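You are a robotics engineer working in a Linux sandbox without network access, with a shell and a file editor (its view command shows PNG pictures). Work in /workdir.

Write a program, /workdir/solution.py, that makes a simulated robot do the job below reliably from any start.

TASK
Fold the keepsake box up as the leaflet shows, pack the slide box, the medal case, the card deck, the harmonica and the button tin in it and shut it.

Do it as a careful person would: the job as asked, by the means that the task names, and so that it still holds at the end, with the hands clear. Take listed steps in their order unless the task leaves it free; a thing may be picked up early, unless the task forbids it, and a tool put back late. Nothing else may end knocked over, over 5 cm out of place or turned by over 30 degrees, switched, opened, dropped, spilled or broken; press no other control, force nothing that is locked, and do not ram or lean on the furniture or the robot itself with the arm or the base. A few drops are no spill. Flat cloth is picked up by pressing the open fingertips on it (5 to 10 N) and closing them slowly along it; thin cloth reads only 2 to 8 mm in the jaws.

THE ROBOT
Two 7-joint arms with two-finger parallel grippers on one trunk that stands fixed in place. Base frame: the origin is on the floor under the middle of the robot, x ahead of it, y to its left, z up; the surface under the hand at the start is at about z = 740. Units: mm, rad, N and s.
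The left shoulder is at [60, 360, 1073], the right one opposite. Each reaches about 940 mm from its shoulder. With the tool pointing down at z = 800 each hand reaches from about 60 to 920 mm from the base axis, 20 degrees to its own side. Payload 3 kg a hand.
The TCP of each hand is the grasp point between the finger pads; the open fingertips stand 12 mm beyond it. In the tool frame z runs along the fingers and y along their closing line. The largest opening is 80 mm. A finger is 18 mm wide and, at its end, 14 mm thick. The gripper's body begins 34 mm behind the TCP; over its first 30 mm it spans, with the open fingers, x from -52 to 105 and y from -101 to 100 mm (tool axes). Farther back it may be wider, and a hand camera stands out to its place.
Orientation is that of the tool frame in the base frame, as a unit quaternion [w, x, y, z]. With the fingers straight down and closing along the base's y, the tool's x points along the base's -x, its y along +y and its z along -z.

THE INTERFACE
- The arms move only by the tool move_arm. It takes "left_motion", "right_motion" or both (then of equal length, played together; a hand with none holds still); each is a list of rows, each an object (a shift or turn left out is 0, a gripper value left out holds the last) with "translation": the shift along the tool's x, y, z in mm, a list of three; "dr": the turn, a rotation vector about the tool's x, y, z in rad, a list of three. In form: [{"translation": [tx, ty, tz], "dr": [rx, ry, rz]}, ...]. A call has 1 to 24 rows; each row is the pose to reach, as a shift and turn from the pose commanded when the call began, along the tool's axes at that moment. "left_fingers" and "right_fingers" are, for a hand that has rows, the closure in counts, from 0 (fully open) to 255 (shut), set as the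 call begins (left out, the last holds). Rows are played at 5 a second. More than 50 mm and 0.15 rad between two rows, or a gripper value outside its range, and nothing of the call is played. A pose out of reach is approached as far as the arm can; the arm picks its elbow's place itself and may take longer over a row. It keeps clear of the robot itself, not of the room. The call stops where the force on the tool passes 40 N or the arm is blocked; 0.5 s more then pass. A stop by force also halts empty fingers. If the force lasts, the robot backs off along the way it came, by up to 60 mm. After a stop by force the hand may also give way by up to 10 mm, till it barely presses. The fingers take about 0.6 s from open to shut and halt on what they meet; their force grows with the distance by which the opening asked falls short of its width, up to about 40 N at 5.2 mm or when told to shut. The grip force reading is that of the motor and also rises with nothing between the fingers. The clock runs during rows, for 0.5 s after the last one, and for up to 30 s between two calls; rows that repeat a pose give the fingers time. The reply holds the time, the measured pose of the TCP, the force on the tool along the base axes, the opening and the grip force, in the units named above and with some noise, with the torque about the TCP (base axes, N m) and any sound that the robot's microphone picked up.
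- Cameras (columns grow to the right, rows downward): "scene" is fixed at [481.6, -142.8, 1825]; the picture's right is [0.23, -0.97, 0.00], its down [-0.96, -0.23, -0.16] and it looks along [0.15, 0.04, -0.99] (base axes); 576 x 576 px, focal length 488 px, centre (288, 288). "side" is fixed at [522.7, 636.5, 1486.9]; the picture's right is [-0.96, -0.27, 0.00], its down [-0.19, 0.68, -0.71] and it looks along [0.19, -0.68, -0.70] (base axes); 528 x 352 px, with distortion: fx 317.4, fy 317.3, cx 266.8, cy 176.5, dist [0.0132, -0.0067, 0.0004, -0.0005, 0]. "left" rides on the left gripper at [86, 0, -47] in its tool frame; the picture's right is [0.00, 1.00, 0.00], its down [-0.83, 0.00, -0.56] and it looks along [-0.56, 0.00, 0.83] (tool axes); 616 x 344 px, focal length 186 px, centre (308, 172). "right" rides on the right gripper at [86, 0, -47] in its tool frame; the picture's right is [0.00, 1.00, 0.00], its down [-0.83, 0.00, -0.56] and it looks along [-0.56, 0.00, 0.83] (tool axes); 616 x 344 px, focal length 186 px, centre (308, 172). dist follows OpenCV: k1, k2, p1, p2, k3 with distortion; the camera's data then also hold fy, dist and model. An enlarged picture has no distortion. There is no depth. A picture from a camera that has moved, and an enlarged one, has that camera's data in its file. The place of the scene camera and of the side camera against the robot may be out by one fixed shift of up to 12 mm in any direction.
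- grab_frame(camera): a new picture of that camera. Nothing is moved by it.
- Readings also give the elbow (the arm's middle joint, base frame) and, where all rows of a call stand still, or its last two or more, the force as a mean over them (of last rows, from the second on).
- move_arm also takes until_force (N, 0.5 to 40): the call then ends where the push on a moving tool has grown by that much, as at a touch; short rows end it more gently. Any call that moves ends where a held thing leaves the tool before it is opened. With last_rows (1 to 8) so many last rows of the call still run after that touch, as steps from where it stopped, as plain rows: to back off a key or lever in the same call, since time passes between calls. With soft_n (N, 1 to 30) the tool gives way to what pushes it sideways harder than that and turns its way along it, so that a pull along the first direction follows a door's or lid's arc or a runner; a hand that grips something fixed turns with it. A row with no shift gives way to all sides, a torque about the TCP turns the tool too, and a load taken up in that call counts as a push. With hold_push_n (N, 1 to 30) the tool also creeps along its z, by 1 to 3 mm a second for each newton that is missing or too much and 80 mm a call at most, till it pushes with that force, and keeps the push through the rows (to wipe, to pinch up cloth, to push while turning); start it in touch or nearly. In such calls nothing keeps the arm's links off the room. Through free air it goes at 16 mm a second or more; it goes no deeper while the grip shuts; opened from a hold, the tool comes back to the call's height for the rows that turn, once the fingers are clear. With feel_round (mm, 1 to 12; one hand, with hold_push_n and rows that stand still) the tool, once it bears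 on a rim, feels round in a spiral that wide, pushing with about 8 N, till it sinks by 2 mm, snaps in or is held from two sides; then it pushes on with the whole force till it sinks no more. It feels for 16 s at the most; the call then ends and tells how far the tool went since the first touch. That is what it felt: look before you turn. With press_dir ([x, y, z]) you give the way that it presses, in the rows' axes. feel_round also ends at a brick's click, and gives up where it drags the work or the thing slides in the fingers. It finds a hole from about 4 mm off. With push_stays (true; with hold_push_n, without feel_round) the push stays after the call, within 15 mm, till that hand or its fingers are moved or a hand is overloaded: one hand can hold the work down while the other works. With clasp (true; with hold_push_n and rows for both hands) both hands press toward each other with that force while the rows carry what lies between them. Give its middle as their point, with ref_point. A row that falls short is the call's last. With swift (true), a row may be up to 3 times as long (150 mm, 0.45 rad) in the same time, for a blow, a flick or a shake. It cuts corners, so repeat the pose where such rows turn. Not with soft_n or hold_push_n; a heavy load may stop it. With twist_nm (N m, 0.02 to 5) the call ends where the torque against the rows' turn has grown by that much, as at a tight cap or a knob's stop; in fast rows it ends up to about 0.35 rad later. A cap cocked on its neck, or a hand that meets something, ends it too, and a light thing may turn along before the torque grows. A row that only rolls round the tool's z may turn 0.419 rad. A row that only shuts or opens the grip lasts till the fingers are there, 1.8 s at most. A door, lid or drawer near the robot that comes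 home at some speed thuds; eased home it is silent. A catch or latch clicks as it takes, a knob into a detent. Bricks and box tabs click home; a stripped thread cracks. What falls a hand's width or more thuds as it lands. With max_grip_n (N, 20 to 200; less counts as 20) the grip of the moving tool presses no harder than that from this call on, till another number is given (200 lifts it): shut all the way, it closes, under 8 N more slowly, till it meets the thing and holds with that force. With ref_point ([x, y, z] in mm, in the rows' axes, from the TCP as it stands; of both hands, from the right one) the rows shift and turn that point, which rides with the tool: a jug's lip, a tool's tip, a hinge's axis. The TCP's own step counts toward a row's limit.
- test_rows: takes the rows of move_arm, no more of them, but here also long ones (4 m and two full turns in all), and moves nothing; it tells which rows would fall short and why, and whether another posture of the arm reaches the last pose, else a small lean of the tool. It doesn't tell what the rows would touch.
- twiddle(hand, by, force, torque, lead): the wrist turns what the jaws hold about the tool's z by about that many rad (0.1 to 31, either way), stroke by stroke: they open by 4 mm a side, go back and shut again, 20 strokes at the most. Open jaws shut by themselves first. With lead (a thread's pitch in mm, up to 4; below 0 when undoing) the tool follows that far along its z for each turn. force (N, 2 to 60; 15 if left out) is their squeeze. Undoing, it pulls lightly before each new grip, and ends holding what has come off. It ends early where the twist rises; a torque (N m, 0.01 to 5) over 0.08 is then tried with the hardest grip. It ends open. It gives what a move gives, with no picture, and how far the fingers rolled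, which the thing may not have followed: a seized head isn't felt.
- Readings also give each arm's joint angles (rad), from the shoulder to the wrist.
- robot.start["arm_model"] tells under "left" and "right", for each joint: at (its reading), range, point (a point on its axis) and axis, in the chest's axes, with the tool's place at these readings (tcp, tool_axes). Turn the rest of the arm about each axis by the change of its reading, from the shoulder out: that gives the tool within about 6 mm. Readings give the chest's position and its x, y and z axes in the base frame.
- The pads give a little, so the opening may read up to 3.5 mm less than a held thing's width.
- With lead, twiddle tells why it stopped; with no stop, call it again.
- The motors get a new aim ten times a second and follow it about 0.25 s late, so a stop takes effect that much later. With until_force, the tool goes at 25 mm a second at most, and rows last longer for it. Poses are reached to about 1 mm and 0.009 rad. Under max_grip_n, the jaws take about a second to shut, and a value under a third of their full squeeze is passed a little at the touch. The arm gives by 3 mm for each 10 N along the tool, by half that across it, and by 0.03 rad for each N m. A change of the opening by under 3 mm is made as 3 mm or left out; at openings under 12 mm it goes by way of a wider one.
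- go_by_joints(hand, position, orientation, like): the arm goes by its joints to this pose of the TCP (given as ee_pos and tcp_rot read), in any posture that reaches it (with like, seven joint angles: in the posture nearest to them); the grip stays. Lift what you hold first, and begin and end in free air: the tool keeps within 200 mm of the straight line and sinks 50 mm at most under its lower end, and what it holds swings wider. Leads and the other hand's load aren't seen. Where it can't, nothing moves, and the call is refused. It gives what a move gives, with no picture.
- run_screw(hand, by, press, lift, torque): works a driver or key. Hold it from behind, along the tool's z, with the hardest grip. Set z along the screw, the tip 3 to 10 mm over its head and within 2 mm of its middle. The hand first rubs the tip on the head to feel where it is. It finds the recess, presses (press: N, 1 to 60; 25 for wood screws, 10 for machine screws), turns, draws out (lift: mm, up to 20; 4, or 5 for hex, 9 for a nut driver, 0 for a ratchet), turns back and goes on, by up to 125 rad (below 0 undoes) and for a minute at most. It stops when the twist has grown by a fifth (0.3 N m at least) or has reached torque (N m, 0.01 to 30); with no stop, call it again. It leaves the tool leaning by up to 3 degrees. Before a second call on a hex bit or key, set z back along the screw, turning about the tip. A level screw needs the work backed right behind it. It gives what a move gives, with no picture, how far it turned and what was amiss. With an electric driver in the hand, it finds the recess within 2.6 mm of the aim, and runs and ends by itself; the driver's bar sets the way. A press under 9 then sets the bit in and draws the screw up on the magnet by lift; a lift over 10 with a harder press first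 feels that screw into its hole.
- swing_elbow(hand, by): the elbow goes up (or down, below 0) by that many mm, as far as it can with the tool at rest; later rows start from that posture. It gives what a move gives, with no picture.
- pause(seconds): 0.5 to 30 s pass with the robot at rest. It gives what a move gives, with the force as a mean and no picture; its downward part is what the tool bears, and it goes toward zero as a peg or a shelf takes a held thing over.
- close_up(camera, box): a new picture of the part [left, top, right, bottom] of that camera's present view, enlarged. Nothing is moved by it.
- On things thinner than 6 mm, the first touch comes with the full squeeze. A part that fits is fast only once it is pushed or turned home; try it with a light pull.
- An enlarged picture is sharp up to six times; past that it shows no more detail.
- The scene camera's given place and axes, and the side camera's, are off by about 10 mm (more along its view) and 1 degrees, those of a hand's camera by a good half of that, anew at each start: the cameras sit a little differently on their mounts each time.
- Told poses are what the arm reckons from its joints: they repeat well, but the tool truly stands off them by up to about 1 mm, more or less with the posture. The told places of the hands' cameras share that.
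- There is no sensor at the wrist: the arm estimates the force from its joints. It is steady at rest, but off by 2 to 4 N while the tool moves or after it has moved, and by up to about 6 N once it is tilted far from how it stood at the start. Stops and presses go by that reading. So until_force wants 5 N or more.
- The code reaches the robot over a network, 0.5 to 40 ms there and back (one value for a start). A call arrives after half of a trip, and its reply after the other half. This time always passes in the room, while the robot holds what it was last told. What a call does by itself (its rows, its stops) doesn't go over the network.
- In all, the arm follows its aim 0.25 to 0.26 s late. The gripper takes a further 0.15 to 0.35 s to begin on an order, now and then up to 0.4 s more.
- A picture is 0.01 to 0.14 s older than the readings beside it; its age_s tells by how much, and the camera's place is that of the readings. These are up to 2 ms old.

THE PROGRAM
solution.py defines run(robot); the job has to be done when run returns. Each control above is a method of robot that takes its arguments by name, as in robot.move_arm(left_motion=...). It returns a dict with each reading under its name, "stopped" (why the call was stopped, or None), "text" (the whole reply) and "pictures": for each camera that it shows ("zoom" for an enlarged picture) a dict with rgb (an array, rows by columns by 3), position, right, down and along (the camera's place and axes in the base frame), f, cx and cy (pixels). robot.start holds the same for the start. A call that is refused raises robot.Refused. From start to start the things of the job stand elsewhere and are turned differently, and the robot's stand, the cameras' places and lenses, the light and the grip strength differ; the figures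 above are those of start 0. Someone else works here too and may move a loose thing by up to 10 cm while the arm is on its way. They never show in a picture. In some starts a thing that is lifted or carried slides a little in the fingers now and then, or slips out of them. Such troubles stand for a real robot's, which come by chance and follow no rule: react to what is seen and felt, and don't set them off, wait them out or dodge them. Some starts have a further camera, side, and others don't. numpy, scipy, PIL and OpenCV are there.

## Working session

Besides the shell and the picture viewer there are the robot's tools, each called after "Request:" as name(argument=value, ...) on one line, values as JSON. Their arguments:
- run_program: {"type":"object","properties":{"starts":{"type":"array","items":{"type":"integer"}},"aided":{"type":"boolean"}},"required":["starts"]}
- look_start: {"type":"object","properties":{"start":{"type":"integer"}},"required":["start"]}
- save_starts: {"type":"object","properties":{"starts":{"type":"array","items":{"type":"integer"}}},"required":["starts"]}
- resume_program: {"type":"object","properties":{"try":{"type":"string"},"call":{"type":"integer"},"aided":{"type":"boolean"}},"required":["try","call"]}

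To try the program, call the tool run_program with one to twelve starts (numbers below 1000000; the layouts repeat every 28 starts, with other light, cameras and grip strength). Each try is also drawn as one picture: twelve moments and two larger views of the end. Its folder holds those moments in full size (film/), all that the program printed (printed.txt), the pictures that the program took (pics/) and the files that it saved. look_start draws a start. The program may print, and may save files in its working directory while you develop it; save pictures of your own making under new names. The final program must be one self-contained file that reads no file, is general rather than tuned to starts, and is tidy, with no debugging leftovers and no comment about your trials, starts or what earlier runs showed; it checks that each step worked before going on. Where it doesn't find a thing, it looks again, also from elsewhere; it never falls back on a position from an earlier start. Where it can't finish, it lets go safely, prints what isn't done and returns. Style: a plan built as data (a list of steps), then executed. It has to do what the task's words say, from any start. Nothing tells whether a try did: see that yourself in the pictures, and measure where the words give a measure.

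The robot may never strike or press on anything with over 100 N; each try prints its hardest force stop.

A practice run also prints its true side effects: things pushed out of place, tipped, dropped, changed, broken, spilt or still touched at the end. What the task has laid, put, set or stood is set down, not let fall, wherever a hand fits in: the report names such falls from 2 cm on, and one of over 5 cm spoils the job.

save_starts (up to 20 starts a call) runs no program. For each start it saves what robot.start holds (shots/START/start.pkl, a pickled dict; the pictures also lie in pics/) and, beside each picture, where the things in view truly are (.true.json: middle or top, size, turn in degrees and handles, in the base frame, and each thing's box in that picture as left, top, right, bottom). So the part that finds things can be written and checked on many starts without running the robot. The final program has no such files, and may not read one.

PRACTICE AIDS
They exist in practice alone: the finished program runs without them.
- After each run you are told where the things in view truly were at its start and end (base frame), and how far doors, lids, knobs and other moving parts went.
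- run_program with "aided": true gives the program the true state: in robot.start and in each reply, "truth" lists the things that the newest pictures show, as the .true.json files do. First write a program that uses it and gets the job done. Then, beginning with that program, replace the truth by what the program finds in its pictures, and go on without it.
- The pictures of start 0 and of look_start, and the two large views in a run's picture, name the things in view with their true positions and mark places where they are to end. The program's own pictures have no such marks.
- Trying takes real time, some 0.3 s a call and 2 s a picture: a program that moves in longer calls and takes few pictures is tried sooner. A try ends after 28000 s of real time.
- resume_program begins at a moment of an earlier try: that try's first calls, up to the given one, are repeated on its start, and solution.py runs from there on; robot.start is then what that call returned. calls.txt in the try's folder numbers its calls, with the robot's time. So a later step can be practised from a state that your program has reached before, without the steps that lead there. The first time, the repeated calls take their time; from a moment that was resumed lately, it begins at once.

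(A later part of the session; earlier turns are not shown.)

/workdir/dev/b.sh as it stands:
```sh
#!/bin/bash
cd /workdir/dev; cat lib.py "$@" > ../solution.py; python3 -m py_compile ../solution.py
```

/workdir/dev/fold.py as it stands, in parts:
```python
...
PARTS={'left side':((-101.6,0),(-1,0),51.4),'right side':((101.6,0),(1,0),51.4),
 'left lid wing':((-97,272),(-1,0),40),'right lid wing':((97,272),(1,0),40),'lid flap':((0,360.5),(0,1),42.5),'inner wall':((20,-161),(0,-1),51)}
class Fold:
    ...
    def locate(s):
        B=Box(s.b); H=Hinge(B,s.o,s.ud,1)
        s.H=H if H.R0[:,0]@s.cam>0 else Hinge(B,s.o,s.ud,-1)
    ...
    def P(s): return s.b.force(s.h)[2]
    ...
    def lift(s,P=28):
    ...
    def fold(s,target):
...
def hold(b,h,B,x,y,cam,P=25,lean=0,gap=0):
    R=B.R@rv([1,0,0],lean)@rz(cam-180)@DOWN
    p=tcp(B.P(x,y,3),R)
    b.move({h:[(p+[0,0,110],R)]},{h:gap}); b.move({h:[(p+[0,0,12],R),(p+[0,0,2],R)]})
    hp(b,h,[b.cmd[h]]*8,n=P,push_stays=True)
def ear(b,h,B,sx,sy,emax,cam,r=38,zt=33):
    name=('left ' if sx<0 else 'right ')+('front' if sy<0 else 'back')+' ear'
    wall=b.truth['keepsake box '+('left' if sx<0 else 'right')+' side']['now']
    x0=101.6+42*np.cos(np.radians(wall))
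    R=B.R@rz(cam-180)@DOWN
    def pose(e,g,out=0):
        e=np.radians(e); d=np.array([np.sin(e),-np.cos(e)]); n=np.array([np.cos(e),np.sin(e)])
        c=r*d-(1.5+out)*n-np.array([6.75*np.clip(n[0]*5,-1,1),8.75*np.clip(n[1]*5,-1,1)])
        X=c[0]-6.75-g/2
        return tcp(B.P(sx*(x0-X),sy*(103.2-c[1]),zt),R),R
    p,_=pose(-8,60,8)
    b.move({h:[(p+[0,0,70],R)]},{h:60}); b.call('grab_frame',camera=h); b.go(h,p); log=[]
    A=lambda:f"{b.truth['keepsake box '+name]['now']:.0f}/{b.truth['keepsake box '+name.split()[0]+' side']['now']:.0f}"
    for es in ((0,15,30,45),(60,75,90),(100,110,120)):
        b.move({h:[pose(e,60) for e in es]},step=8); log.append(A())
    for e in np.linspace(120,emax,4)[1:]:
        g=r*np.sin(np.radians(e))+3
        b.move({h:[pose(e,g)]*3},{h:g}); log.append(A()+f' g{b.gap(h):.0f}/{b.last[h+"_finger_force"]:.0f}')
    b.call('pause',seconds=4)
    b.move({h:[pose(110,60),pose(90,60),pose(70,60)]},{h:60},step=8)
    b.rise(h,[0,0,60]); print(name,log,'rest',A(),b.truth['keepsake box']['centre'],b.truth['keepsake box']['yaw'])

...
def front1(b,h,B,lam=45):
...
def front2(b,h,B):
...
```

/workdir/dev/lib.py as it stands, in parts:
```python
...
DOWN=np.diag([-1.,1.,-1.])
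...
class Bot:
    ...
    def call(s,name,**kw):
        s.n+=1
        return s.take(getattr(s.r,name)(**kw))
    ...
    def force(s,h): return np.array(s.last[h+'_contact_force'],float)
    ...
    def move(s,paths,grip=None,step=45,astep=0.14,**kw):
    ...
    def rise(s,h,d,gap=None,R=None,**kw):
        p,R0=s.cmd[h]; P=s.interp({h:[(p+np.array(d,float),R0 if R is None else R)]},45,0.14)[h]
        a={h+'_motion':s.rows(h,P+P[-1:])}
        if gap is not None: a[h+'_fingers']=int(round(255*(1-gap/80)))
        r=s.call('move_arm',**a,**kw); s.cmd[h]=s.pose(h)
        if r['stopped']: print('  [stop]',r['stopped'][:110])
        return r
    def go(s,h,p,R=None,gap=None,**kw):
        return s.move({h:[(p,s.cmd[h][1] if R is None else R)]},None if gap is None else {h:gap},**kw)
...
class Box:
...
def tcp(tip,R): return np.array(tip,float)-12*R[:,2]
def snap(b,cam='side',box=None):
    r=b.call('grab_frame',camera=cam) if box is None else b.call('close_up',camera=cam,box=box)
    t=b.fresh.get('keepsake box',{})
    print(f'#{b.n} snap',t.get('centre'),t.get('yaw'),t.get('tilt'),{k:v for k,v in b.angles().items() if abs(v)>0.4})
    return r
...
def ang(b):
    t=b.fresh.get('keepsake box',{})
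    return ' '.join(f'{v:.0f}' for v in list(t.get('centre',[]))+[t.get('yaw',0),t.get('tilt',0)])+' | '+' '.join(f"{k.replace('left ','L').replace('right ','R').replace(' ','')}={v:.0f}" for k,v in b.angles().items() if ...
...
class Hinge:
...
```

View /workdir/tmp/m.png

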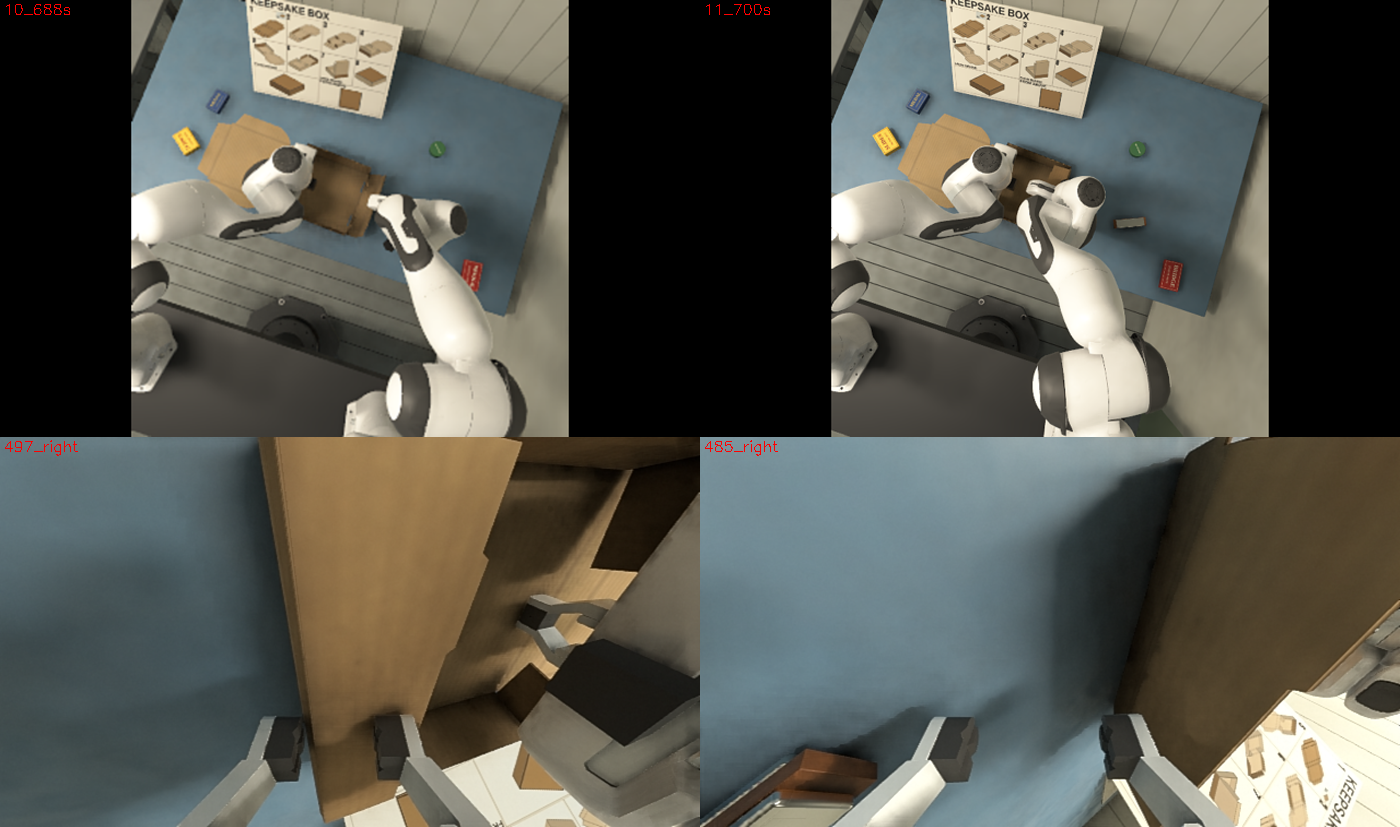

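```bash
cd /workdir && cat runs/040_start10/printed.txt | cut -c1-400; echo; cat runs/042_start10/printed.txt | cut -c1-400; echo; cat runs/043_start10/printed.txt | cut -c1-300; cat dev/e9.py
```

```text
stop stopped in row 1 (right hand): the force on the tool passed 
right side s:a0 g71.6/4 u-2 z18 |t:a5 g71.3/3 u7 z18 |STOP:a1 g79.7/0 u1 z1
  rest 0.6 [615.0, -43.0, 742.0]
right side s:a0 g71.0/4 u-1 z17 |t:a5 g70.7/2 u6 z17 |s:a5 g69.9/17 u3 z19 |8:a0 g62.4/0 u1 z18
  rest 0.0 [612.0, -43.0, 742.0]
right side s:a0 g73.4/6 u0 z19 |t:a5 g73.2/6 u7 z18 |s:a5 g71.8/16 u7 z18 |8:a13 g71.3/14 u7 z18 |11:a17 g71.0/13 u5 z20 |14:a22 g70.5/12 u8 z22
  rest 6.2 [609.0, -43.0, 742.0]
right side s:a6 g71.8/5 u-2 z20 |t:a10 g71.3/4 u7 z17 |s:a11 g71.0/15 u6 z18 |8:a17 g70.5/13 u6 z18 |13:a24 g69.9/12 u5 z20 |18:a31 g68.6/8 u3 z21 |22:a38 g67.5/5 u3 z24 |26:a45 g65.6/1 u5 z23 |30:a18 g63.2/0 u-0 z24
  rest 17.6 [602.0, -41.0, 742.0]
right side s:a18 g72.9/6 u-0 z16 |t:a23 g72.1/4 u4 z20 |s:a24 g71.6/12 u3 z20 |8:a32 g70.2/8 u5 z18 |13:a39 g68.6/5 u5 z19 |18:a48 g66.2/9 u-0 z23 |22:a55 g64.0/4 u2 z23 |26:a26 g61.0/0 u-0 z24 |30:a26 g60.2/0 u2 z22
  rest 26.0 [599.0, -42.0, 741.0]
  hook 36:37/0 46:44/0 56:56/0 66:66/0 76:76/0 85:87/0 95:96/0 105:104/0 115:115/0 125:122/1
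  rest 69.3 [596.0, -41.0, 742.0]
  hook 79:80/0 88:88/0 97:97/0 107:107/0 116:114/1 125:122/2 135:130/3 144:136/6 153:138/3
  rest 81.0 [586.0, -39.0, 742.0]
  hook 90:92/0 99:100/0 108:109/0 117:115/0 126:122/0 135:131/1 144:137/6 153:137/3
  rest 81.1 [573.0, -35.0, 742.0]
left side s:a-0 g73.2/7 u3 z19 |t:a5 g72.1/4 u5 z22 |s:a5 g71.8/19 u5 z22 |8:a12 g70.7/16 u5 z21 |11:a16 g70.2/14 u8 z24 |14:a21 g69.9/13 u10 z28
  rest 5.7 [576.0, -35.0, 742.0]
left side s:a4 g74.0/7 u6 z22 |t:a10 g73.7/6 u7 z25 |s:a10 g73.4/14 u6 z24 |8:a18 g72.9/13 u7 z22 |13:a25 g71.8/11 u6 z22 |18:a30 g71.0/9 u6 z24 |22:a37 g69.9/6 u5 z26 |26:a44 g68.3/1 u3 z24 |30:a17 g65.1/0 u1 z25
  rest 16.7 [575.0, -35.0, 742.0]
left side s:a15 g74.0/6 u5 z21 |t:a22 g73.2/4 u8 z25 |s:a22 g72.6/14 u6 z25 |8:a31 g71.3/11 u5 z22 |13:a38 g69.9/7 u2 z22 |18:a47 g67.5/2 u3 z23 |22:a54 g65.3/2 u4 z24 |26:a62 g62.1/2 u3 z24 |30:a68 g60.8/0 u3 z24
  rest 36.5 [581.0, -35.0, 742.0]
  hook 46:44/0 56:54/0 66:64/0 76:75/0 86:85/0 96:95/0 105:105/0 115:114/0 125:121/3
  rest 68.8 [582.0, -35.0, 742.0]
  hook 78:80/0 88:90/0 97:98/0 106:107/0 116:115/1 125:123/2 135:132/3 144:138/7 153:135/3
  rest 78.0 [598.0, -35.0, 742.0]
  hook 87:87/0 97:95/0 106:105/0 116:113/0 125:120/0 134:130/1 144:137/6 153:142/9
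  rest 84.1 [601.0, -34.0, 742.0]
  hook 94:95/0 104:102/0 114:111/0 124:119/0 134:128/1 143:137/5 153:142/9
  rest 85.2 [606.0, -35.0, 742.0]
  [stop] stopped in row 1 (right hand): the force on the tool passed its limit at 40 N (the readings are from after the
#282 STOP a=114 F [0 1 3] g27.3/1 [622, -34] -4
  hook 95:97/0 105:105/0 114:114/0 124:123/0 134:132/1 144:138/5 STOP
  rest 85.3 [637.0, -34.0, 742.0]

inner wall s:a0 g74.5/7 u3 z21 |t:a4 g74.2/6 u6 z22 |s:a4 g73.7/17 u5 z22 |8:a12 g73.2/17 u6 z22 |12:a18 g72.6/14 u7 z23 |16:a24 g71.8/13 u7 z25 |19:a28 g71.3/11 u8 z28 |22:a34 g69.1/13 u7 z28
  rest 5.9 [637.0, -24.0, 742.0]
inner wall s:a6 g74.0/7 u3 z20 |t:a10 g73.7/6 u5 z20 |s:a10 g73.4/14 u4 z22 |8:a18 g72.6/12 u5 z19 |13:a26 g71.8/11 u5 z22 |18:a34 g70.5/8 u6 z23 |22:a42 g68.6/9 u5 z24 |26:a40 g60.5/5 u4 z23 |30:a46 g59.4/2 u2 z22
  rest 14.299999999999999 [638.0, -17.0, 742.0]
inner wall s:a14 g74.5/8 u4 z22 |t:a18 g73.7/6 u5 z21 |s:a18 g73.4/14 u6 z21 |8:a27 g72.4/11 u3 z22 |13:a35 g71.0/8 u3 z20 |18:a44 g68.6/9 u4 z22 |22:a48 g61.6/0 u2 z22 |26:a55 g59.7/2 u3 z24 |30:a63 g56.7/3 u2 z24
  rest 27.0 [637.0, -3.0, 742.0]
right back ear ['37/90', '92/90', '124/82', '136/80 g31/0', '149/81 g25/0', '161/81 g19/0'] rest 94/80 [637.0, -3.0, 742.0] -2.0
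left back ear ['43/90', '92/91', '123/87', '134/85 g31/0', '147/85 g25/1', '158/84 g19/0'] rest 93/83 [638.0, -2.0, 742.0] -2.0
right front ear ['38/80', '89/89', '122/83', '126/81 g34/0', '132/81 g31/0', '138/82 g28/0'] rest 81/79 [637.0, -3.0, 742.0] -2.0
left front ear ['40/83', '93/91', '125/87', '128/83 g35/0', '134/84 g30/0', '144/88 g26/3'] rest 78/80 [637.0, -3.0, 742.0] -2.0
CALL 125
  [short] right [ 1.9 -5.4 11.6] ['left_still pressing with:28']
  [stop] stopped in row 3 (right hand): the force on the tool passed its limit at 43 N (the readings are from after the
['8.3:0/1+26 F0,4 t0', '13:5/4+32 F-0,-0 t0', '22:14/5+35 F-1,-2 t0', '35:27/5+35 F-3,-2 t0', '50:44/5+32 F-4,-2 t0', '62:60/3+28 F-2,-4 t0', '72:68/2+27 F-8,11 t0', '80:76/0+27 F-9,25 t0', '90:80/-0+27 F0,-2 t0'] rest 41/-0+27 [647.0, 2.0, 741.0]
CALL 144
#145 snap [647.0, 2.0, 741.0] -2.0 0 {'inner wall': 26.8, 'left back ear': 92.2, 'front wall': 41.0, 'right back ear': 94.1, 'left front ear': 78.5, 'left side': 79.8, 'right front ear': 80.6}

(-45, 55, 32, 50) 58/1+27 [-0. -0. -1.] g50.0/0.1 [647.0, 2.0, 741.0] 0  ["right joints allow a turn about the tool's z of"]
(-25, 68, 32, 50) 74/1+27 [ 1. -0. -2.] g50.0/0.0 [647.0, 2.0, 744.0] 1  ["right joints allow a turn about the tool's z of"]
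(-5, 74, 32, 50) 88/2+27 [ 1. -1. -0.] g49.7/0.0 [647.0, 3.0, 744.0] 1  ["right joints allow a turn about the tool's z of"]
(15, 72, 32, 50) 93/8+39 [ 2. -2. -2.] g49.7/0.1 [648.0, 3.0, 742.0] 0  ["right joints allow a turn about the tool's z of"]
(30, 62, 32, 50) 99/14+49 [ 0. -6.  6.] g50.0/0.1 [648.0, 5.0, 741.0] 0  ["right joints allow a turn about the tool's z of"]
(36, 54, 24, 45) 102/22+54 [-2. -4.  9.] g44.8/0.0 [648.0, 5.0, 741.0] 0  ["right joints allow a turn about the tool's z of"]
  [short] right [ 1.7 -1.7 10.4] []
(38, 48, 15, 42) 102/24+52 [-4. -7. 20.] g41.0/0.0 [648.0, 5.0, 741.0] 0  ["right joints allow a turn about the tool's z of"]
  [stop] stopped in row 4 (right hand): the force on the tool passed its limit at 45 N (the readings are from after the
(34, 34, 5, 36) 100/25+48 [3. 2. 4.] g36.2/0.5 [650.0, 8.0, 741.0] 0  ["right joints allow a turn about the tool's z of", 'stopped in row 4 (right hand)']
  [stop] stopped in row 5 (right hand): the force on the tool passed its limit at 46 N (the readings are from after the
(28, 28, 2, 30) 98/23+49 [1. 0. 6.] g30.2/0.2 [652.0, 9.0, 741.0] 0  ["right joints allow a turn about the tool's z of", 'stopped in row 5 (right hand)']
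  [stop] stopped in row 6 (right hand): the force on the tool passed its limit at 47 N (the readings are from after the
(22, 24, 0, 24) 97/23+50 [ 2. -2.  5.] g24.3/0.1 [654.0, 10.0, 741.0] 0  ["right joints allow a turn about the tool's z of", 'stopped in row 6 (right hand)']
  [stop] stopped in row 7 (right hand): the force on the tool passed its limit at 46 N (the readings are from after the
(15, 24, 0, 17) 96/24+52 [ 0. -2.  2.] g29.7/0.0 [655.0, 13.0, 741.0] 0  ["right joints allow a turn about the tool's z of", 'stopped in row 7 (right hand)']
  [stop] stopped in row 7 (right hand): the force on the tool passed its limit at 47 N (the readings are from after the
(10, 24, 0, 12) 86/19+64 [1. 1. 3.] g12.7/1.5 [656.0, 12.0, 741.0] 0  ["right joints allow a turn about the tool's z of", 'stopped in row 7 (right hand)']
  [stop] stopped in row 8 (right hand): the force on the tool passed its limit at 45 N (the readings are from after the
(5, 24, 0, 0) 83/19+69 [-1.  1.  6.] g4.6/0.1 [656.0, 11.0, 741.0] 0  ["right joints allow a turn about the tool's z of", 'stopped in row 8 (right hand)']
time_s: 707.4
left_ee_pos: [641.9, 81.6, 755.4]
left_tcp_rot: [0.007, 0.717, 0.697, 0.007]
left_contact_force: [0.7, -0.3, 2.2]
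left_wrist_torque: [-0.02, 0.14, 0.23]
left_finger_gap: 0.0
left_finger_force: 17.8
left_joint angles: [0.29, 0.782, 0.159, 1.805, -0.225, 0.555, -1.009]
left_elbow: [325.0, 268.1, 1240.0]
right_ee_pos: [655.3, -82.2, 816.7]
right_tcp_rot: [0.019, 0.017, 0.999, 0.025]
right_contact_force: [-0.8, 1.1, 5.6]
right_wrist_torque: [0.26, 0.14, -0.01]
right_finger_gap: 4.6
right_finger_force: 0.1
right_joint angles: [0.555, 0.663, -0.129, 1.826, 0.188, 0.607, 0.339]
right_elbow: [286.0, -231.9, 1272.0]
right joints allow a turn about the tool's z of: [1.92, -4.712]
chest position: [-0.2, -0.1, 1073.0]
chest axes: [[1.0, 0.0, 0.0002], [0.0, 1.0, 0.0002], [-0.0002, -0.0002, 1.0]]
stops so far: 9, the hardest at 47 N
stopped in row 8 (right hand): the force on the tool passed its limit at 45 N (the readings are from after the stop); the commanded pose is now the measured one
#19 snap [656.0, 11.0, 741.0] -1.0 0 {'inner wall': 69.3, 'wall top': 19.0, 'front wall': 82.7, 'left back ear': 92.2, 'right front ear': 87.6, 'left front ear': 90.1, 'right back ear': 93.9, 'left side': 76.5}
#20 snap [656.0, 11.0, 741.0] -1.0 0 {'inner wall': 69.3, 'wall top': 19.0, 'front wall': 82.5, 'left back ear': 92.2, 'right front ear': 87.5, 'left front ear': 89.7, 'right back ear': 93.9, 'left side': 76.6}
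#21 snap [656.0, 11.0, 741.0] -1.0 0 {'inner wall': 69.3, 'wall top': 19.0, 'front wall': 82.5, 'left back ear': 92.2, 'right front ear': 87.5, 'left front ear': 89.7, 'right back ear': 93.9, 'left side': 76.6}
def run(robot):
    b=Bot(robot); B=Box(b); b.k=2.5
    b.move({'left':[([480,380,950],DOWN)],'right':[b.cmd['right']]},{'left':0,'right':0})
    for h,name,cam in (('right','right side',[0,-1,0]),('right','left side',[0,-1,0]),):
      b.call('grab_frame',camera='scene')
      F=Fold(b,h,name,cam)
      b.move({h:[F.H.pose(38,80,0,110)]},{h:80}); b.call('grab_frame',camera=h);F.locate()
      F.fold(90)
      b.rise(h,[0,0,60],gap=80)
```

```bash
cd /workdir && python3 - <<'E'
import json
t=json.load(open('shots/10/pics/000_scene.true.json')) if __import__('os').path.exists('shots/10/pics/000_scene.true.json') else None
import glob
print(glob.glob('shots/10/**',recursive=True))
if t:
    for x in (t if isinstance(t,list) else t.get('things',t)): print(x)
E
```

```text
['shots/10/', 'shots/10/start.pkl', 'shots/10/pics', 'shots/10/pics/000_scene.png', 'shots/10/pics/000_left.json', 'shots/10/pics/000_left.png', 'shots/10/pics/000_side.true.json', 'shots/10/pics/000_scene.json', 'shots/10/pics/000_scene.true.json', 'shots/10/pics/000_right.true.json', 'shots/10/pics/000_right.png', 'shots/10/pics/000_left.true.json', 'shots/10/pics/000_side.json', 'shots/10/pics/000_right.json', 'shots/10/pics/000_side.png']
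{'name': 'keepsake box', 'centre': [622.0, -43.0, 741.0], 'size': [203.0, 213.0, 3.0], 'yaw': -4.0, 'tilt': 0, 'foot_top_z': [740.0, 743.0], 'box': [212, 212, 328, 325]}
{'name': 'slide box', 'centre': [656.0, 464.0, 750.0], 'size': [75.0, 54.0, 21.0], 'yaw': 52.0, 'tilt': 0, 'foot_top_z': [740.0, 761.0], 'box': [54, 167, 84, 203]}
{'name': 'keepsake box inside', 'top': [622.0, -42.0, 743.0], 'size': [176.0, 176.0], 'yaw': -4.0}
{'name': 'medal case', 'centre': [811.0, 419.0, 750.0], 'size': [70.0, 44.0, 20.0], 'yaw': -10.0, 'tilt': 0, 'foot_top_z': [740.0, 760.0], 'box': [98, 116, 130, 151]}
{'name': 'card deck', 'centre': [537.0, -503.0, 749.0], 'size': [88.0, 56.0, 18.0], 'yaw': -175.0, 'tilt': 0, 'foot_top_z': [740.0, 758.0], 'box': [448, 346, 463, 385]}
{'name': 'harmonica', 'centre': [652.0, -360.0, 749.0], 'size': [100.0, 27.0, 19.0], 'yaw': 114.0, 'tilt': 0, 'foot_top_z': [740.0, 759.0], 'box': [380, 289, 424, 305]}
{'name': 'button tin', 'centre': [883.0, -291.0, 750.0], 'size': [50.0, 50.0, 20.0], 'yaw': -138.0, 'tilt': 0, 'foot_top_z': [740.0, 760.0], 'box': [392, 186, 414, 208]}
{'name': 'keepsake box inner wall', 'centre': [607.0, -232.0, 741.0], 'handles': [[606.0, -250.0, 741.0]], 'moves': 'turns', 'axis': [-1.0, 0.08, 0.0], 'pivot': [609.0, -207.0, 741.0], 'now': 0.0, 'shut_open': [90.0, 0.0], 'box': [319, 256, 369, 337]}
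{'name': 'keepsake box left front ear', 'centre': [485.0, -166.0, 741.0], 'handles': [[494.0, -189.0, 741.0]], 'moves': 'turns', 'axis': [-1.0, 0.08, 0.0], 'pivot': [487.0, -137.0, 741.0], 'now': -0.0, 'shut_open': [90.0, 0.0], 'box': [287, 325, 317, 350]}
{'name': 'keepsake box wall top', 'centre': [610.0, -204.0, 741.0], 'moves': 'turns', 'axis': [-1.0, 0.08, 0.0], 'pivot': [610.0, -201.0, 741.0], 'now': -0.0, 'shut_open': [90.0, 0.0], 'box': [317, 255, 350, 333]}
{'name': 'keepsake box left back ear', 'centre': [505.0, 97.0, 741.0], 'handles': [[517.0, 119.0, 741.0]], 'moves': 'turns', 'axis': [1.0, -0.08, 0.0], 'pivot': [502.0, 69.0, 741.0], 'now': 0.0, 'shut_open': [90.0, 0.0], 'box': [184, 282, 213, 309]}
{'name': 'keepsake box back wall', 'centre': [632.0, 88.0, 741.0], 'moves': 'turns', 'axis': [1.0, -0.08, 0.0], 'pivot': [630.0, 63.0, 741.0], 'now': -0.0, 'shut_open': [90.0, 0.0], 'box': [192, 204, 246, 289]}
{'name': 'keepsake box front wall', 'centre': [612.0, -175.0, 741.0], 'moves': 'turns', 'axis': [-1.0, 0.08, 0.0], 'pivot': [614.0, -150.0, 741.0], 'now': -0.0, 'shut_open': [90.0, 0.0], 'box': [296, 246, 349, 333]}
{'name': 'keepsake box left lid wing', 'centre': [524.0, 227.0, 741.0], 'handles': [[511.0, 240.0, 741.0]], 'moves': 'turns', 'axis': [0.08, 1.0, 0.0], 'pivot': [544.0, 222.0, 741.0], 'now': 0.0, 'shut_open': [90.0, 0.0], 'box': [144, 259, 190, 287]}
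{'name': 'keepsake box lid', 'centre': [641.0, 215.0, 741.0], 'moves': 'turns', 'axis': [1.0, -0.08, 0.0], 'pivot': [634.0, 114.0, 741.0], 'now': 0.0, 'shut_open': [90.0, 0.0], 'box': [128, 174, 226, 279]}
{'name': 'keepsake box left side', 'centre': [495.0, -34.0, 741.0], 'moves': 'turns', 'axis': [0.08, 1.0, 0.0], 'pivot': [520.0, -36.0, 741.0], 'now': 0.0, 'shut_open': [90.0, 0.0], 'box': [204, 290, 295, 344]}
```

```bash
cd /workdir && cat >> dev/fold.py <<'E'
def over(b,h,B,name,amax,cam,r=43,Fmax=25):
    """push a standing flap over with shut fingers"""
    o,ud,L=PARTS[name]; H=Hinge(B,o,ud,1)
    if H.R0[:,0]@cam<0: H=Hinge(B,o,ud,-1)
    R=H.R0; A=lambda:b.truth['keepsake box '+name]['now']; log=[]
    def pose(a,out=0):
        a=np.radians(a); q=r*np.array([np.cos(a),np.sin(a)])+(1.5+out)*np.array([np.sin(a),-np.cos(a)])
        return tcp(H.o+H.u*(q[0]+13.5)+[0,0,1.5+q[1]],R),R
    p,_=pose(A(),10)
    b.move({h:[(p+[0,0,70],R)]},{h:0}); b.call('grab_frame',camera=h); b.go(h,p)
    b.move({h:[pose(a) for a in (90,105,120,132)]},step=8)
    a=132
    while a<amax+25 and A()<amax and b.force(h)[2]<Fmax:
        a+=5; b.move({h:[pose(a)]*2}); log.append(f'{a}:{A():.0f} {b.force(h)@H.u:.0f},{b.force(h)[2]:.0f}')
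    b.call('pause',seconds=5); m=A()
    b.move({h:[pose(x) for x in np.arange(a-10,70,-12)]},step=8)
    b.rise(h,[0,0,60]); print(name,log,m,'rest',A(),ang(b))
E
cat > dev/e13.py <<'E'
def run(robot):
    b=Bot(robot); b.k=2.5; h='right'
    b.rise(h,[0,0,60]); b.go(h,[550,-330,930],DOWN); b.call('grab_frame',camera='scene'); B=Box(b)
    hold(b,'left',B,0,240,90)
    for n in ('right side','left side'): over(b,h,B,n,158,[0,-1,0])
    snap(b,'side')
E
dev/b.sh fold.py e13.py
```

```text
(no output)
```

Request:
resume_program(try="040_start10", call=285, aided=true)

```text
start 10: the program ran to its end; ended at 503 s after 39 calls; force stops 2, the hardest at 45 N; side effects: keep box lid is still touched; picture: runs/046_start10/film.png
truly, at the start (base frame, mm): keepsake box middle [622.0, -43.0, 741.0], turned -4.0 degrees; slide box middle [656.0, 464.0, 750.0], turned 52.0 degrees; keepsake box inside top [622.0, -42.0, 743.0], turned -4.0 degrees; medal case middle [811.0, 419.0, 750.0], turned -10.0 degrees; card deck middle [537.0, -503.0, 749.0], turned -175.0 degrees; harmonica middle [652.0, -360.0, 749.0], turned 114.0 degrees; button tin middle [883.0, -291.0, 750.0], turned -138.0 degrees; keepsake box inner wall middle [607.0, -232.0, 741.0], turned to 0.0 degrees (shut 90.0, open 0.0); keepsake box left front ear middle [485.0, -166.0, 741.0], turned to -0.0 degrees (shut 90.0, open 0.0); keepsake box wall top middle [610.0, -204.0, 741.0], turned to -0.0 degrees (shut 90.0, open 0.0); keepsake box left back ear middle [505.0, 97.0, 741.0], turned to 0.0 degrees (shut 90.0, open 0.0); keepsake box back wall middle [632.0, 88.0, 741.0], turned to -0.0 degrees (shut 90.0, open 0.0); keepsake box front wall middle [612.0, -175.0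, 741.0], turned to -0.0 degrees (shut 90.0, open 0.0); keepsake box left lid wing middle [524.0, 227.0, 741.0], turned to 0.0 degrees (shut 90.0, open 0.0); keepsake box lid middle [641.0, 215.0, 741.0], turned to 0.0 degrees (shut 90.0, open 0.0); keepsake box left side middle [495.0, -34.0, 741.0], turned to 0.0 degrees (shut 90.0, open 0.0)
truly, at the end (base frame, mm): keepsake box middle [634.0, -34.0, 742.0], turned -1.0 degrees; slide box middle [656.0, 464.0, 750.0], turned 52.0 degrees; keepsake box inside top [634.0, -32.0, 743.0], turned -1.0 degrees; medal case middle [811.0, 419.0, 750.0], turned -10.0 degrees; card deck middle [537.0, -503.0, 749.0], turned -175.0 degrees; harmonica middle [652.0, -360.0, 749.0], turned 114.0 degrees; button tin middle [883.0, -291.0, 750.0], turned -138.0 degrees; keepsake box lid middle [637.0, 226.0, 741.0], turned to 0.0 degrees (shut 90.0, open 0.0); keepsake box left side middle [535.0, -32.0, 767.0], turned to 95.7 degrees (shut 90.0, open 0.0); keepsake box back wall middle [636.0, 99.0, 741.0], turned to -0.0 degrees (shut 90.0, open 0.0); keepsake box right lid wing middle [755.0, 228.0, 742.0], turned to 0.0 degrees (shut 90.0, open 0.0); keepsake box left lid wing middle [520.0, 231.0, 742.0], turned to 0.1 degrees (shut 90.0, open 0.0); keepsake box left back ear middle [518.0, 93.0, 769.0], turned to -41.4 degrees (shut 90.0, open 0.0); keepsake box lid flap middle [639.0, 348.0, 742.0], turned to 0.0 degrees (shut 90.0, open 0.0); keepsake box left front ear middle [514.0, -157.0, 769.0], turned to -41.1 degrees (shut 90.0, open 0.0); keepsake box right back ear middle [753.0, 90.0, 769.0], turned to -40.4 degrees (shut 90.0, open 0.0)
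truly, parts that move: keepsake box inner wall turns from 90 (shut) to 0 (open) degrees: 0 at the start, 0 to 0 on the way, -0 at the end; keepsake box left front ear turns from 90 (shut) to 0 (open) degrees: -0 at the start, -76.6 to -0 on the way, -41.1 at the end; keepsake box wall top turns from 90 (shut) to 0 (open) degrees: -0 at the start, -0 to -0 on the way, -0 at the end; keepsake box left back ear turns from 90 (shut) to 0 (open) degrees: 0 at the start, -77 to 0 on the way, -41.4 at the end; keepsake box back wall turns from 90 (shut) to 0 (open) degrees: -0 at the start, -0 to -0 on the way, -0 at the end; keepsake box front wall turns from 90 (shut) to 0 (open) degrees: -0 at the start, -0 to 0.1 on the way, 0 at the end; keepsake box left lid wing turns from 90 (shut) to 0 (open) degrees: 0 at the start, 0 to 0.1 on the way, 0.1 at the end; keepsake box lid turns from 90 (shut) to 0 (open) degrees: 0 at the start, 0 to 0 on the way, 0 at the end
  [short] right [ 3.8 -0.5  8.2] ['left_still pressing with:25']
  [short] right [ 3.5 -0.3 10.2] ['left_still pressing with:25']
  [stop] stopped in row 2 (right hand): the force on the tool passed its limit at 45 N (the readings are from after the
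  [short] right [ 3.2  0.1 15.4] []
  [short] right [ -4.   -0.6 -21.2] []
right side ['137:135 5,-1', '142:136 5,2', '147:138 7,4', '152:141 9,6', '157:143 10,9', '162:146 11,21', '167:149 11,24', '172:146 1,7', '177:150 -3,34'] 162.0 rest 95.2 635 -34 741 -2 0 | Rside=95 Rfrontear=-40 Rbackear=-40 Lbackear=-7
  [short] right [0.5 0.7 9. ] []
  [stop] stopped in row 2 (right hand): the force on the tool passed its limit at 45 N (the readings are from after the
  [short] right [ 4.9  1.4 14.2] []
  [short] right [ -5.2  -1.7 -16.7] []
left side ['137:135 1,1', '142:138 1,3', '147:141 4,6', '152:144 5,11', '157:146 6,13', '162:148 8,17', '167:149 6,20', '172:148 1,8', '177:152 -2,34'] 161.8 rest 95.7 634 -34 742 -1 0 | Lside=96 Lbackear=-41 Lfrontear=-41 Rbackear=-40
#39 snap [634.0, -34.0, 742.0] -1.0 0 {'left side': 95.7, 'left back ear': -41.4, 'left front ear': -41.1, 'right back ear': -40.4}
```

```bash
cd /workdir && tail -2 runs/046_start10/calls.txt
python3 - <<'E'
s=open('/workdir/dev/fold.py').read()
s=s.replace("""    p,_=pose(-8,60,8)
""","""    e0=min(-8,b.truth['keepsake box '+name]['now']-5)
    p,_=pose(e0,60,8)
""").replace("for es in ((0,15,30,45),","for es in ((e0/2,0,15,30,45),")
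open('/workdir/dev/fold.py','w').write(s)
E
cat > dev/e14.py <<'E'
def run(robot):
    b=Bot(robot); b.k=2.5; h='right'
    b.rise(h,[0,0,60]); b.go(h,[550,-330,930],DOWN); b.call('grab_frame',camera='scene')
    F=Fold(b,h,'inner wall',[-1,0,0])
    b.move({h:[F.H.pose(38,80,0,110)]},{h:80}); b.call('grab_frame',camera=h);F.locate()
    for k in range(4):
        if F.a()>17: break
        b.move({h:[F.H.pose(42,80,0,70)]},{h:80}); F.lift()
    b.rise(h,[0,0,80]); b.rise('left',[0,0,110]); B=Box(b)
    hold(b,'right',B,0,-135,180)
    b.call('grab_frame',camera='left')
    for sx in (1,-1): ear(b,'left',B,sx,1,157,90)
    b.go('left',B.P(0,260,160)); b.rise('right',[0,0,110]); b.call('grab_frame',camera='scene'); B=Box(b)
    hold(b,'left',B,0,220,90)
    b.call('grab_frame',camera='right')
    for sx in (1,-1): ear(b,'right',B,sx,-1,135,-90)
    b.go('right',B.P(0,-300,160)); b.rise('left',[0,0,110]); b.call('grab_frame',camera='scene'); B=Box(b); print('CALL',b.n)
    hold(b,'left',B,0,85,90,P=28)
    front1(b,'right',B); print('CALL',b.n)
    b.rise(h,[0,-40,70])
    front2(b,h,B); snap(b,'right')
E
dev/b.sh fold.py e14.py
```

```text
323 502.6 s move_arm
324 502.6 s grab_frame
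```

Request:
resume_program(try="046_start10", call=324, aided=true)

```text
start 10: the program ran to its end; ended at 712 s after 132 calls; force stops 6, the hardest at 51 N; side effects: none; picture: runs/047_start10/film.png
truly, at the start (base frame, mm): keepsake box middle [622.0, -43.0, 741.0], turned -4.0 degrees; slide box middle [656.0, 464.0, 750.0], turned 52.0 degrees; keepsake box inside top [622.0, -42.0, 743.0], turned -4.0 degrees; medal case middle [811.0, 419.0, 750.0], turned -10.0 degrees; card deck middle [537.0, -503.0, 749.0], turned -175.0 degrees; harmonica middle [652.0, -360.0, 749.0], turned 114.0 degrees; button tin middle [883.0, -291.0, 750.0], turned -138.0 degrees; keepsake box inner wall middle [607.0, -232.0, 741.0], turned to 0.0 degrees (shut 90.0, open 0.0); keepsake box left front ear middle [485.0, -166.0, 741.0], turned to -0.0 degrees (shut 90.0, open 0.0); keepsake box wall top middle [610.0, -204.0, 741.0], turned to -0.0 degrees (shut 90.0, open 0.0); keepsake box left back ear middle [505.0, 97.0, 741.0], turned to 0.0 degrees (shut 90.0, open 0.0); keepsake box back wall middle [632.0, 88.0, 741.0], turned to -0.0 degrees (shut 90.0, open 0.0); keepsake box front wall middle [612.0, -175.0, 741.0], turned to -0.0 degrees (shut 90.0, open 0.0); keepsake box left lid wing middle [524.0, 227.0, 741.0], turned to 0.0 degrees (shut 90.0, open 0.0); keepsake box lid middle [641.0, 215.0, 741.0], turned to 0.0 degrees (shut 90.0, open 0.0); keepsake box left side middle [495.0, -34.0, 741.0], turned to 0.0 degrees (shut 90.0, open 0.0)
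truly, at the end (base frame, mm): keepsake box middle [657.0, 20.0, 742.0], turned -10.0 degrees; slide box middle [657.0, 476.0, 750.0], turned 55.0 degrees; keepsake box inside top [658.0, 22.0, 743.0], turned -10.0 degrees; medal case middle [813.0, 425.0, 750.0], turned -11.0 degrees; card deck middle [537.0, -503.0, 749.0], turned -175.0 degrees; harmonica middle [676.0, -338.0, 749.0], turned 128.0 degrees; button tin middle [883.0, -291.0, 750.0], turned -138.0 degrees; keepsake box inner wall middle [625.0, -165.0, 751.0], turned to 22.2 degrees (shut 90.0, open 0.0); keepsake box wall top middle [629.0, -139.0, 742.0], turned to 0.9 degrees (shut 90.0, open 0.0); keepsake box back wall middle [680.0, 150.0, 742.0], turned to -1.3 degrees (shut 90.0, open 0.0); keepsake box left side middle [560.0, 37.0, 768.0], turned to 95.8 degrees (shut 90.0, open 0.0); keepsake box front wall middle [634.0, -110.0, 741.0], turned to 0.3 degrees (shut 90.0, open 0.0); keepsake box right back ear middle [754.0, 109.0, 774.0], turned to 87.8 degrees (shut 90.0, open 0.0); keepsake box left back ear middle [586.0, 166.0, 768.0], turned to 7.4 degrees (shut 90.0, open 0.0); keepsake box right side middle [763.0, 1.0, 767.0], turned to 76.2 degrees (shut 90.0, open 0.0); keepsake box left front ear middle [519.0, -83.0, 769.0], turned to -40.7 degrees (shut 90.0, open 0.0)
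truly, parts that move: keepsake box inner wall turns from 90 (shut) to 0 (open) degrees: 0 at the start, 0 to 44.9 on the way, 22.2 at the end; keepsake box left front ear turns from 90 (shut) to 0 (open) degrees: -0 at the start, -76.6 to -0 on the way, -40.7 at the end; keepsake box wall top turns from 90 (shut) to 0 (open) degrees: -0 at the start, -0 to 13.5 on the way, 0.9 at the end; keepsake box left back ear turns from 90 (shut) to 0 (open) degrees: 0 at the start, -77 to 45.8 on the way, 7.4 at the end; keepsake box back wall turns from 90 (shut) to 0 (open) degrees: -0 at the start, -18.8 to -0 on the way, -1.3 at the end; keepsake box front wall turns from 90 (shut) to 0 (open) degrees: -0 at the start, -0 to 3.6 on the way, 0.3 at the end; keepsake box left lid wing turns from 90 (shut) to 0 (open) degrees: 0 at the start, 0 to 0.1 on the way, 0.1 at the end; keepsake box lid turns from 90 (shut) to 0 (open) degrees: 0 at the start, 0 to 7.3 on the way, 0 at the end
 742.0] -7.0
left front ear ['-41/96', '-41/96', '-41/96', '-41/96 g34/0', '-41/96 g31/0', '-41/96 g31/0'] rest -41/96 [641.0, -14.0, 742.0] -7.0
CALL 108
  [stop] stopped in row 18 (right hand): the arm was blocked (forearm on something outside); the commanded pose is now 
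  [stop] stopped in row 4 (right hand): the arm was blocked (forearm on something outside); the commanded pose is now t
  [stop] stopped in row 1 (right hand): the arm was blocked (forearm on something outside); the commanded pose is now t
  [stop] stopped in row 2 (right hand): the arm was blocked; the commanded pose is now the measured one
  [stop] stopped in row 3 (right hand): the arm was blocked (hand on something outside); the commanded pose is now the 
  [stop] stopped in row 2 (right hand): the arm was blocked (hand on something outside); the commanded pose is now the 
  [stop] stopped in row 2 (right hand): the arm was blocked (forearm on something outside); the commanded pose is now t
  [stop] stopped in row 2 (right hand): the arm was blocked (hand on something outside); the commanded pose is now the 
  [stop] stopped in row 2 (right hand): the arm was blocked (hand on something outside); the commanded pose is now the 
  [stop] stopped in row 4 (right hand): the arm was blocked (hand on something outside); the commanded pose is now the 
['8.3:0/0+21 F0,0 t0', '13:0/0+21 F0,1 t0', '22:1/1+22 F0,-2 t0', '35:2/1+23 F-0,-1 t0', '50:2/2+23 F-1,-2 t0', '62:3/2+24 F1,-2 t0', '74:2/2+23 F3,-2 t0', '84:1/1+23 F3,-1 t0'] rest 0/1+22 [657.0, 20.0, 742.0]
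CALL 125
  [stop] stopped in row 2 (right hand): the arm was blocked (forearm on something outside); the commanded pose is now t
  [stop] stopped in row 1 (right hand): the arm was blocked; the commanded pose is now the measured one
  [stop] stopped in row 2 (right hand): the arm was blocked (forearm on something outside); the commanded pose is now t
  [stop] stopped in row 3 (right hand): the arm was blocked; the commanded pose is now the measured one
(50, 28) 0/1+22 [1 1 0] g52.4/0 [20.0, 742.0] s96,76 e-41,-13 ['the right forearm leant on something, up to 32 N', 'hardest press of base, trunk or arm so far34 N', 'stopped in row 3 (right hand)the arm was blocked; the commanded pose is now the measured one']
#132 snap [657.0, 20.0, 742.0] -10.0 0 {'inner wall': 22.2, 'wall top': 0.9, 'back wall': -1.3, 'left side': 95.8, 'right back ear': 87.8, 'left back ear': 7.4, 'right side': 76.2, 'left front ear': -40.7, 'right front ear': -13.4}
```

```bash
cd /workdir && head -30 runs/047_start10/printed.txt | cut -c1-260
```

```text
inner wall s:a0 g73.4/7 u2 z21 |t:a4 g73.2/6 u5 z25 |s:a4 g72.9/18 u5 z24 |8:a12 g72.4/17 u7 z22 |12:a17 g71.8/16 u7 z25 |16:a24 g71.3/13 u6 z26 |19:a30 g69.4/20 u7 z28 |22:a34 g68.3/14 u8 z28
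  rest 6.5 [635.0, -26.0, 742.0]
inner wall s:a6 g73.4/8 u3 z20 |t:a10 g73.2/6 u5 z22 |s:a10 g72.9/14 u5 z23 |8:a19 g72.1/13 u4 z21 |13:a26 g71.3/11 u4 z22 |18:a34 g70.2/7 u5 z25 |22:a42 g68.0/10 u5 z24 |26:a48 g66.4/6 u4 z23 |30:a56 g64.0/6 u1 z23
  rest 21.7 [636.0, -16.0, 742.0]
  [stop] stopped in row 2 (left hand): the held thing left the tool; the commanded pose is now the measured one
right back ear ['43/95', '89/92', '116/91', '132/93 g31/4', '149/94 g22/0', '158/92 g18/1'] rest 93/91 [634.0, -15.0, 742.0] 1.0
  [short] left [ 0.8 13.6  2.8] ['right_still pressing with:25']
  [stop] stopped in row 2 (left hand): the force on the tool passed its limit at 45 N (the readings are from after the 
  [stop] stopped in row 3 (right hand): the force on the tool passed its limit at 40 N (the readings are from after the
left back ear ['28/112', '46/109', '21/96', '8/95 g31/0', '8/95 g25/0', '8/95 g18/0'] rest 8/96 [685.0, -59.0, 742.0] -1.0
  [short] right [-16.2   0.2   0.4] ['left_still pressing with:25', 'right hand out of reach, approached as far as the arm can:row 12 (row 12: the arm is stretched; short by 15.0 mm and 0.105 rad)']
  [short] right [-15.2  -0.2  64.6] ['left_still pressing with:25', 'right hand out of reach, approached as far as the arm can:row 1 (row 1: the arm is stretched; short by 30.0 mm and 0.0 rad)']
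  [short] right [ 6.4 -1.  15.7] ['left_still pressing with:25']
  [stop] stopped in row 4 (right hand): the force on the tool passed its limit at 45 N (the readings are from after the
  [short] right [ 3.5 -4.8 15.6] []
  [stop] stopped in row 2 (right hand): the force on the tool passed its limit at 51 N (the readings are from after the
  [short] right [ 3.9 -4.7 11.5] ['left_mean force:[-0.7, 1.91, 2.91]', 'right_mean force:[3.25, -10.21, 22.51]']
  [short] right [ -5.4   4.9 -14.3] []
right front ear ['1/92', '-11/91', '-4/92', '-11/92 g50/2', '-8/83 g31/0', '-8/70 g29/0'] rest -6/58 [640.0, -14.0, 742.0] -7.0
left front ear ['-41/96', '-41/96', '-41/96', '-41/96 g34/0', '-41/96 g31/0', '-41/96 g31/0'] rest -41/96 [641.0, -14.0, 742.0] -7.0
CALL 108
  [stop] stopped in row 18 (right hand): the arm was blocked (forearm on something outside); the commanded pose is now 
  [stop] stopped in row 4 (right hand): the arm was blocked (forearm on something outside); the commanded pose is now t
  [stop] stopped in row 1 (right hand): the arm was blocked (forearm on something outside); the commanded pose is now t
  [stop] stopped in row 2 (right hand): the arm was blocked; the commanded pose is now the measured one
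  [stop] stopped in row 3 (right hand): the arm was blocked (hand on something outside); the commanded pose is now the 
  [stop] stopped in row 2 (right hand): the arm was blocked (hand on something outside); the commanded pose is now the 
  [stop] stopped in row 2 (right hand): the arm was blocked (forearm on something outside); the commanded pose is now t
  [stop] stopped in row 2 (right hand): the arm was blocked (hand on something outside); the commanded pose is now the 
  [stop] stopped in row 2 (right hand): the arm was blocked (hand on something outside); the commanded pose is now the 
```

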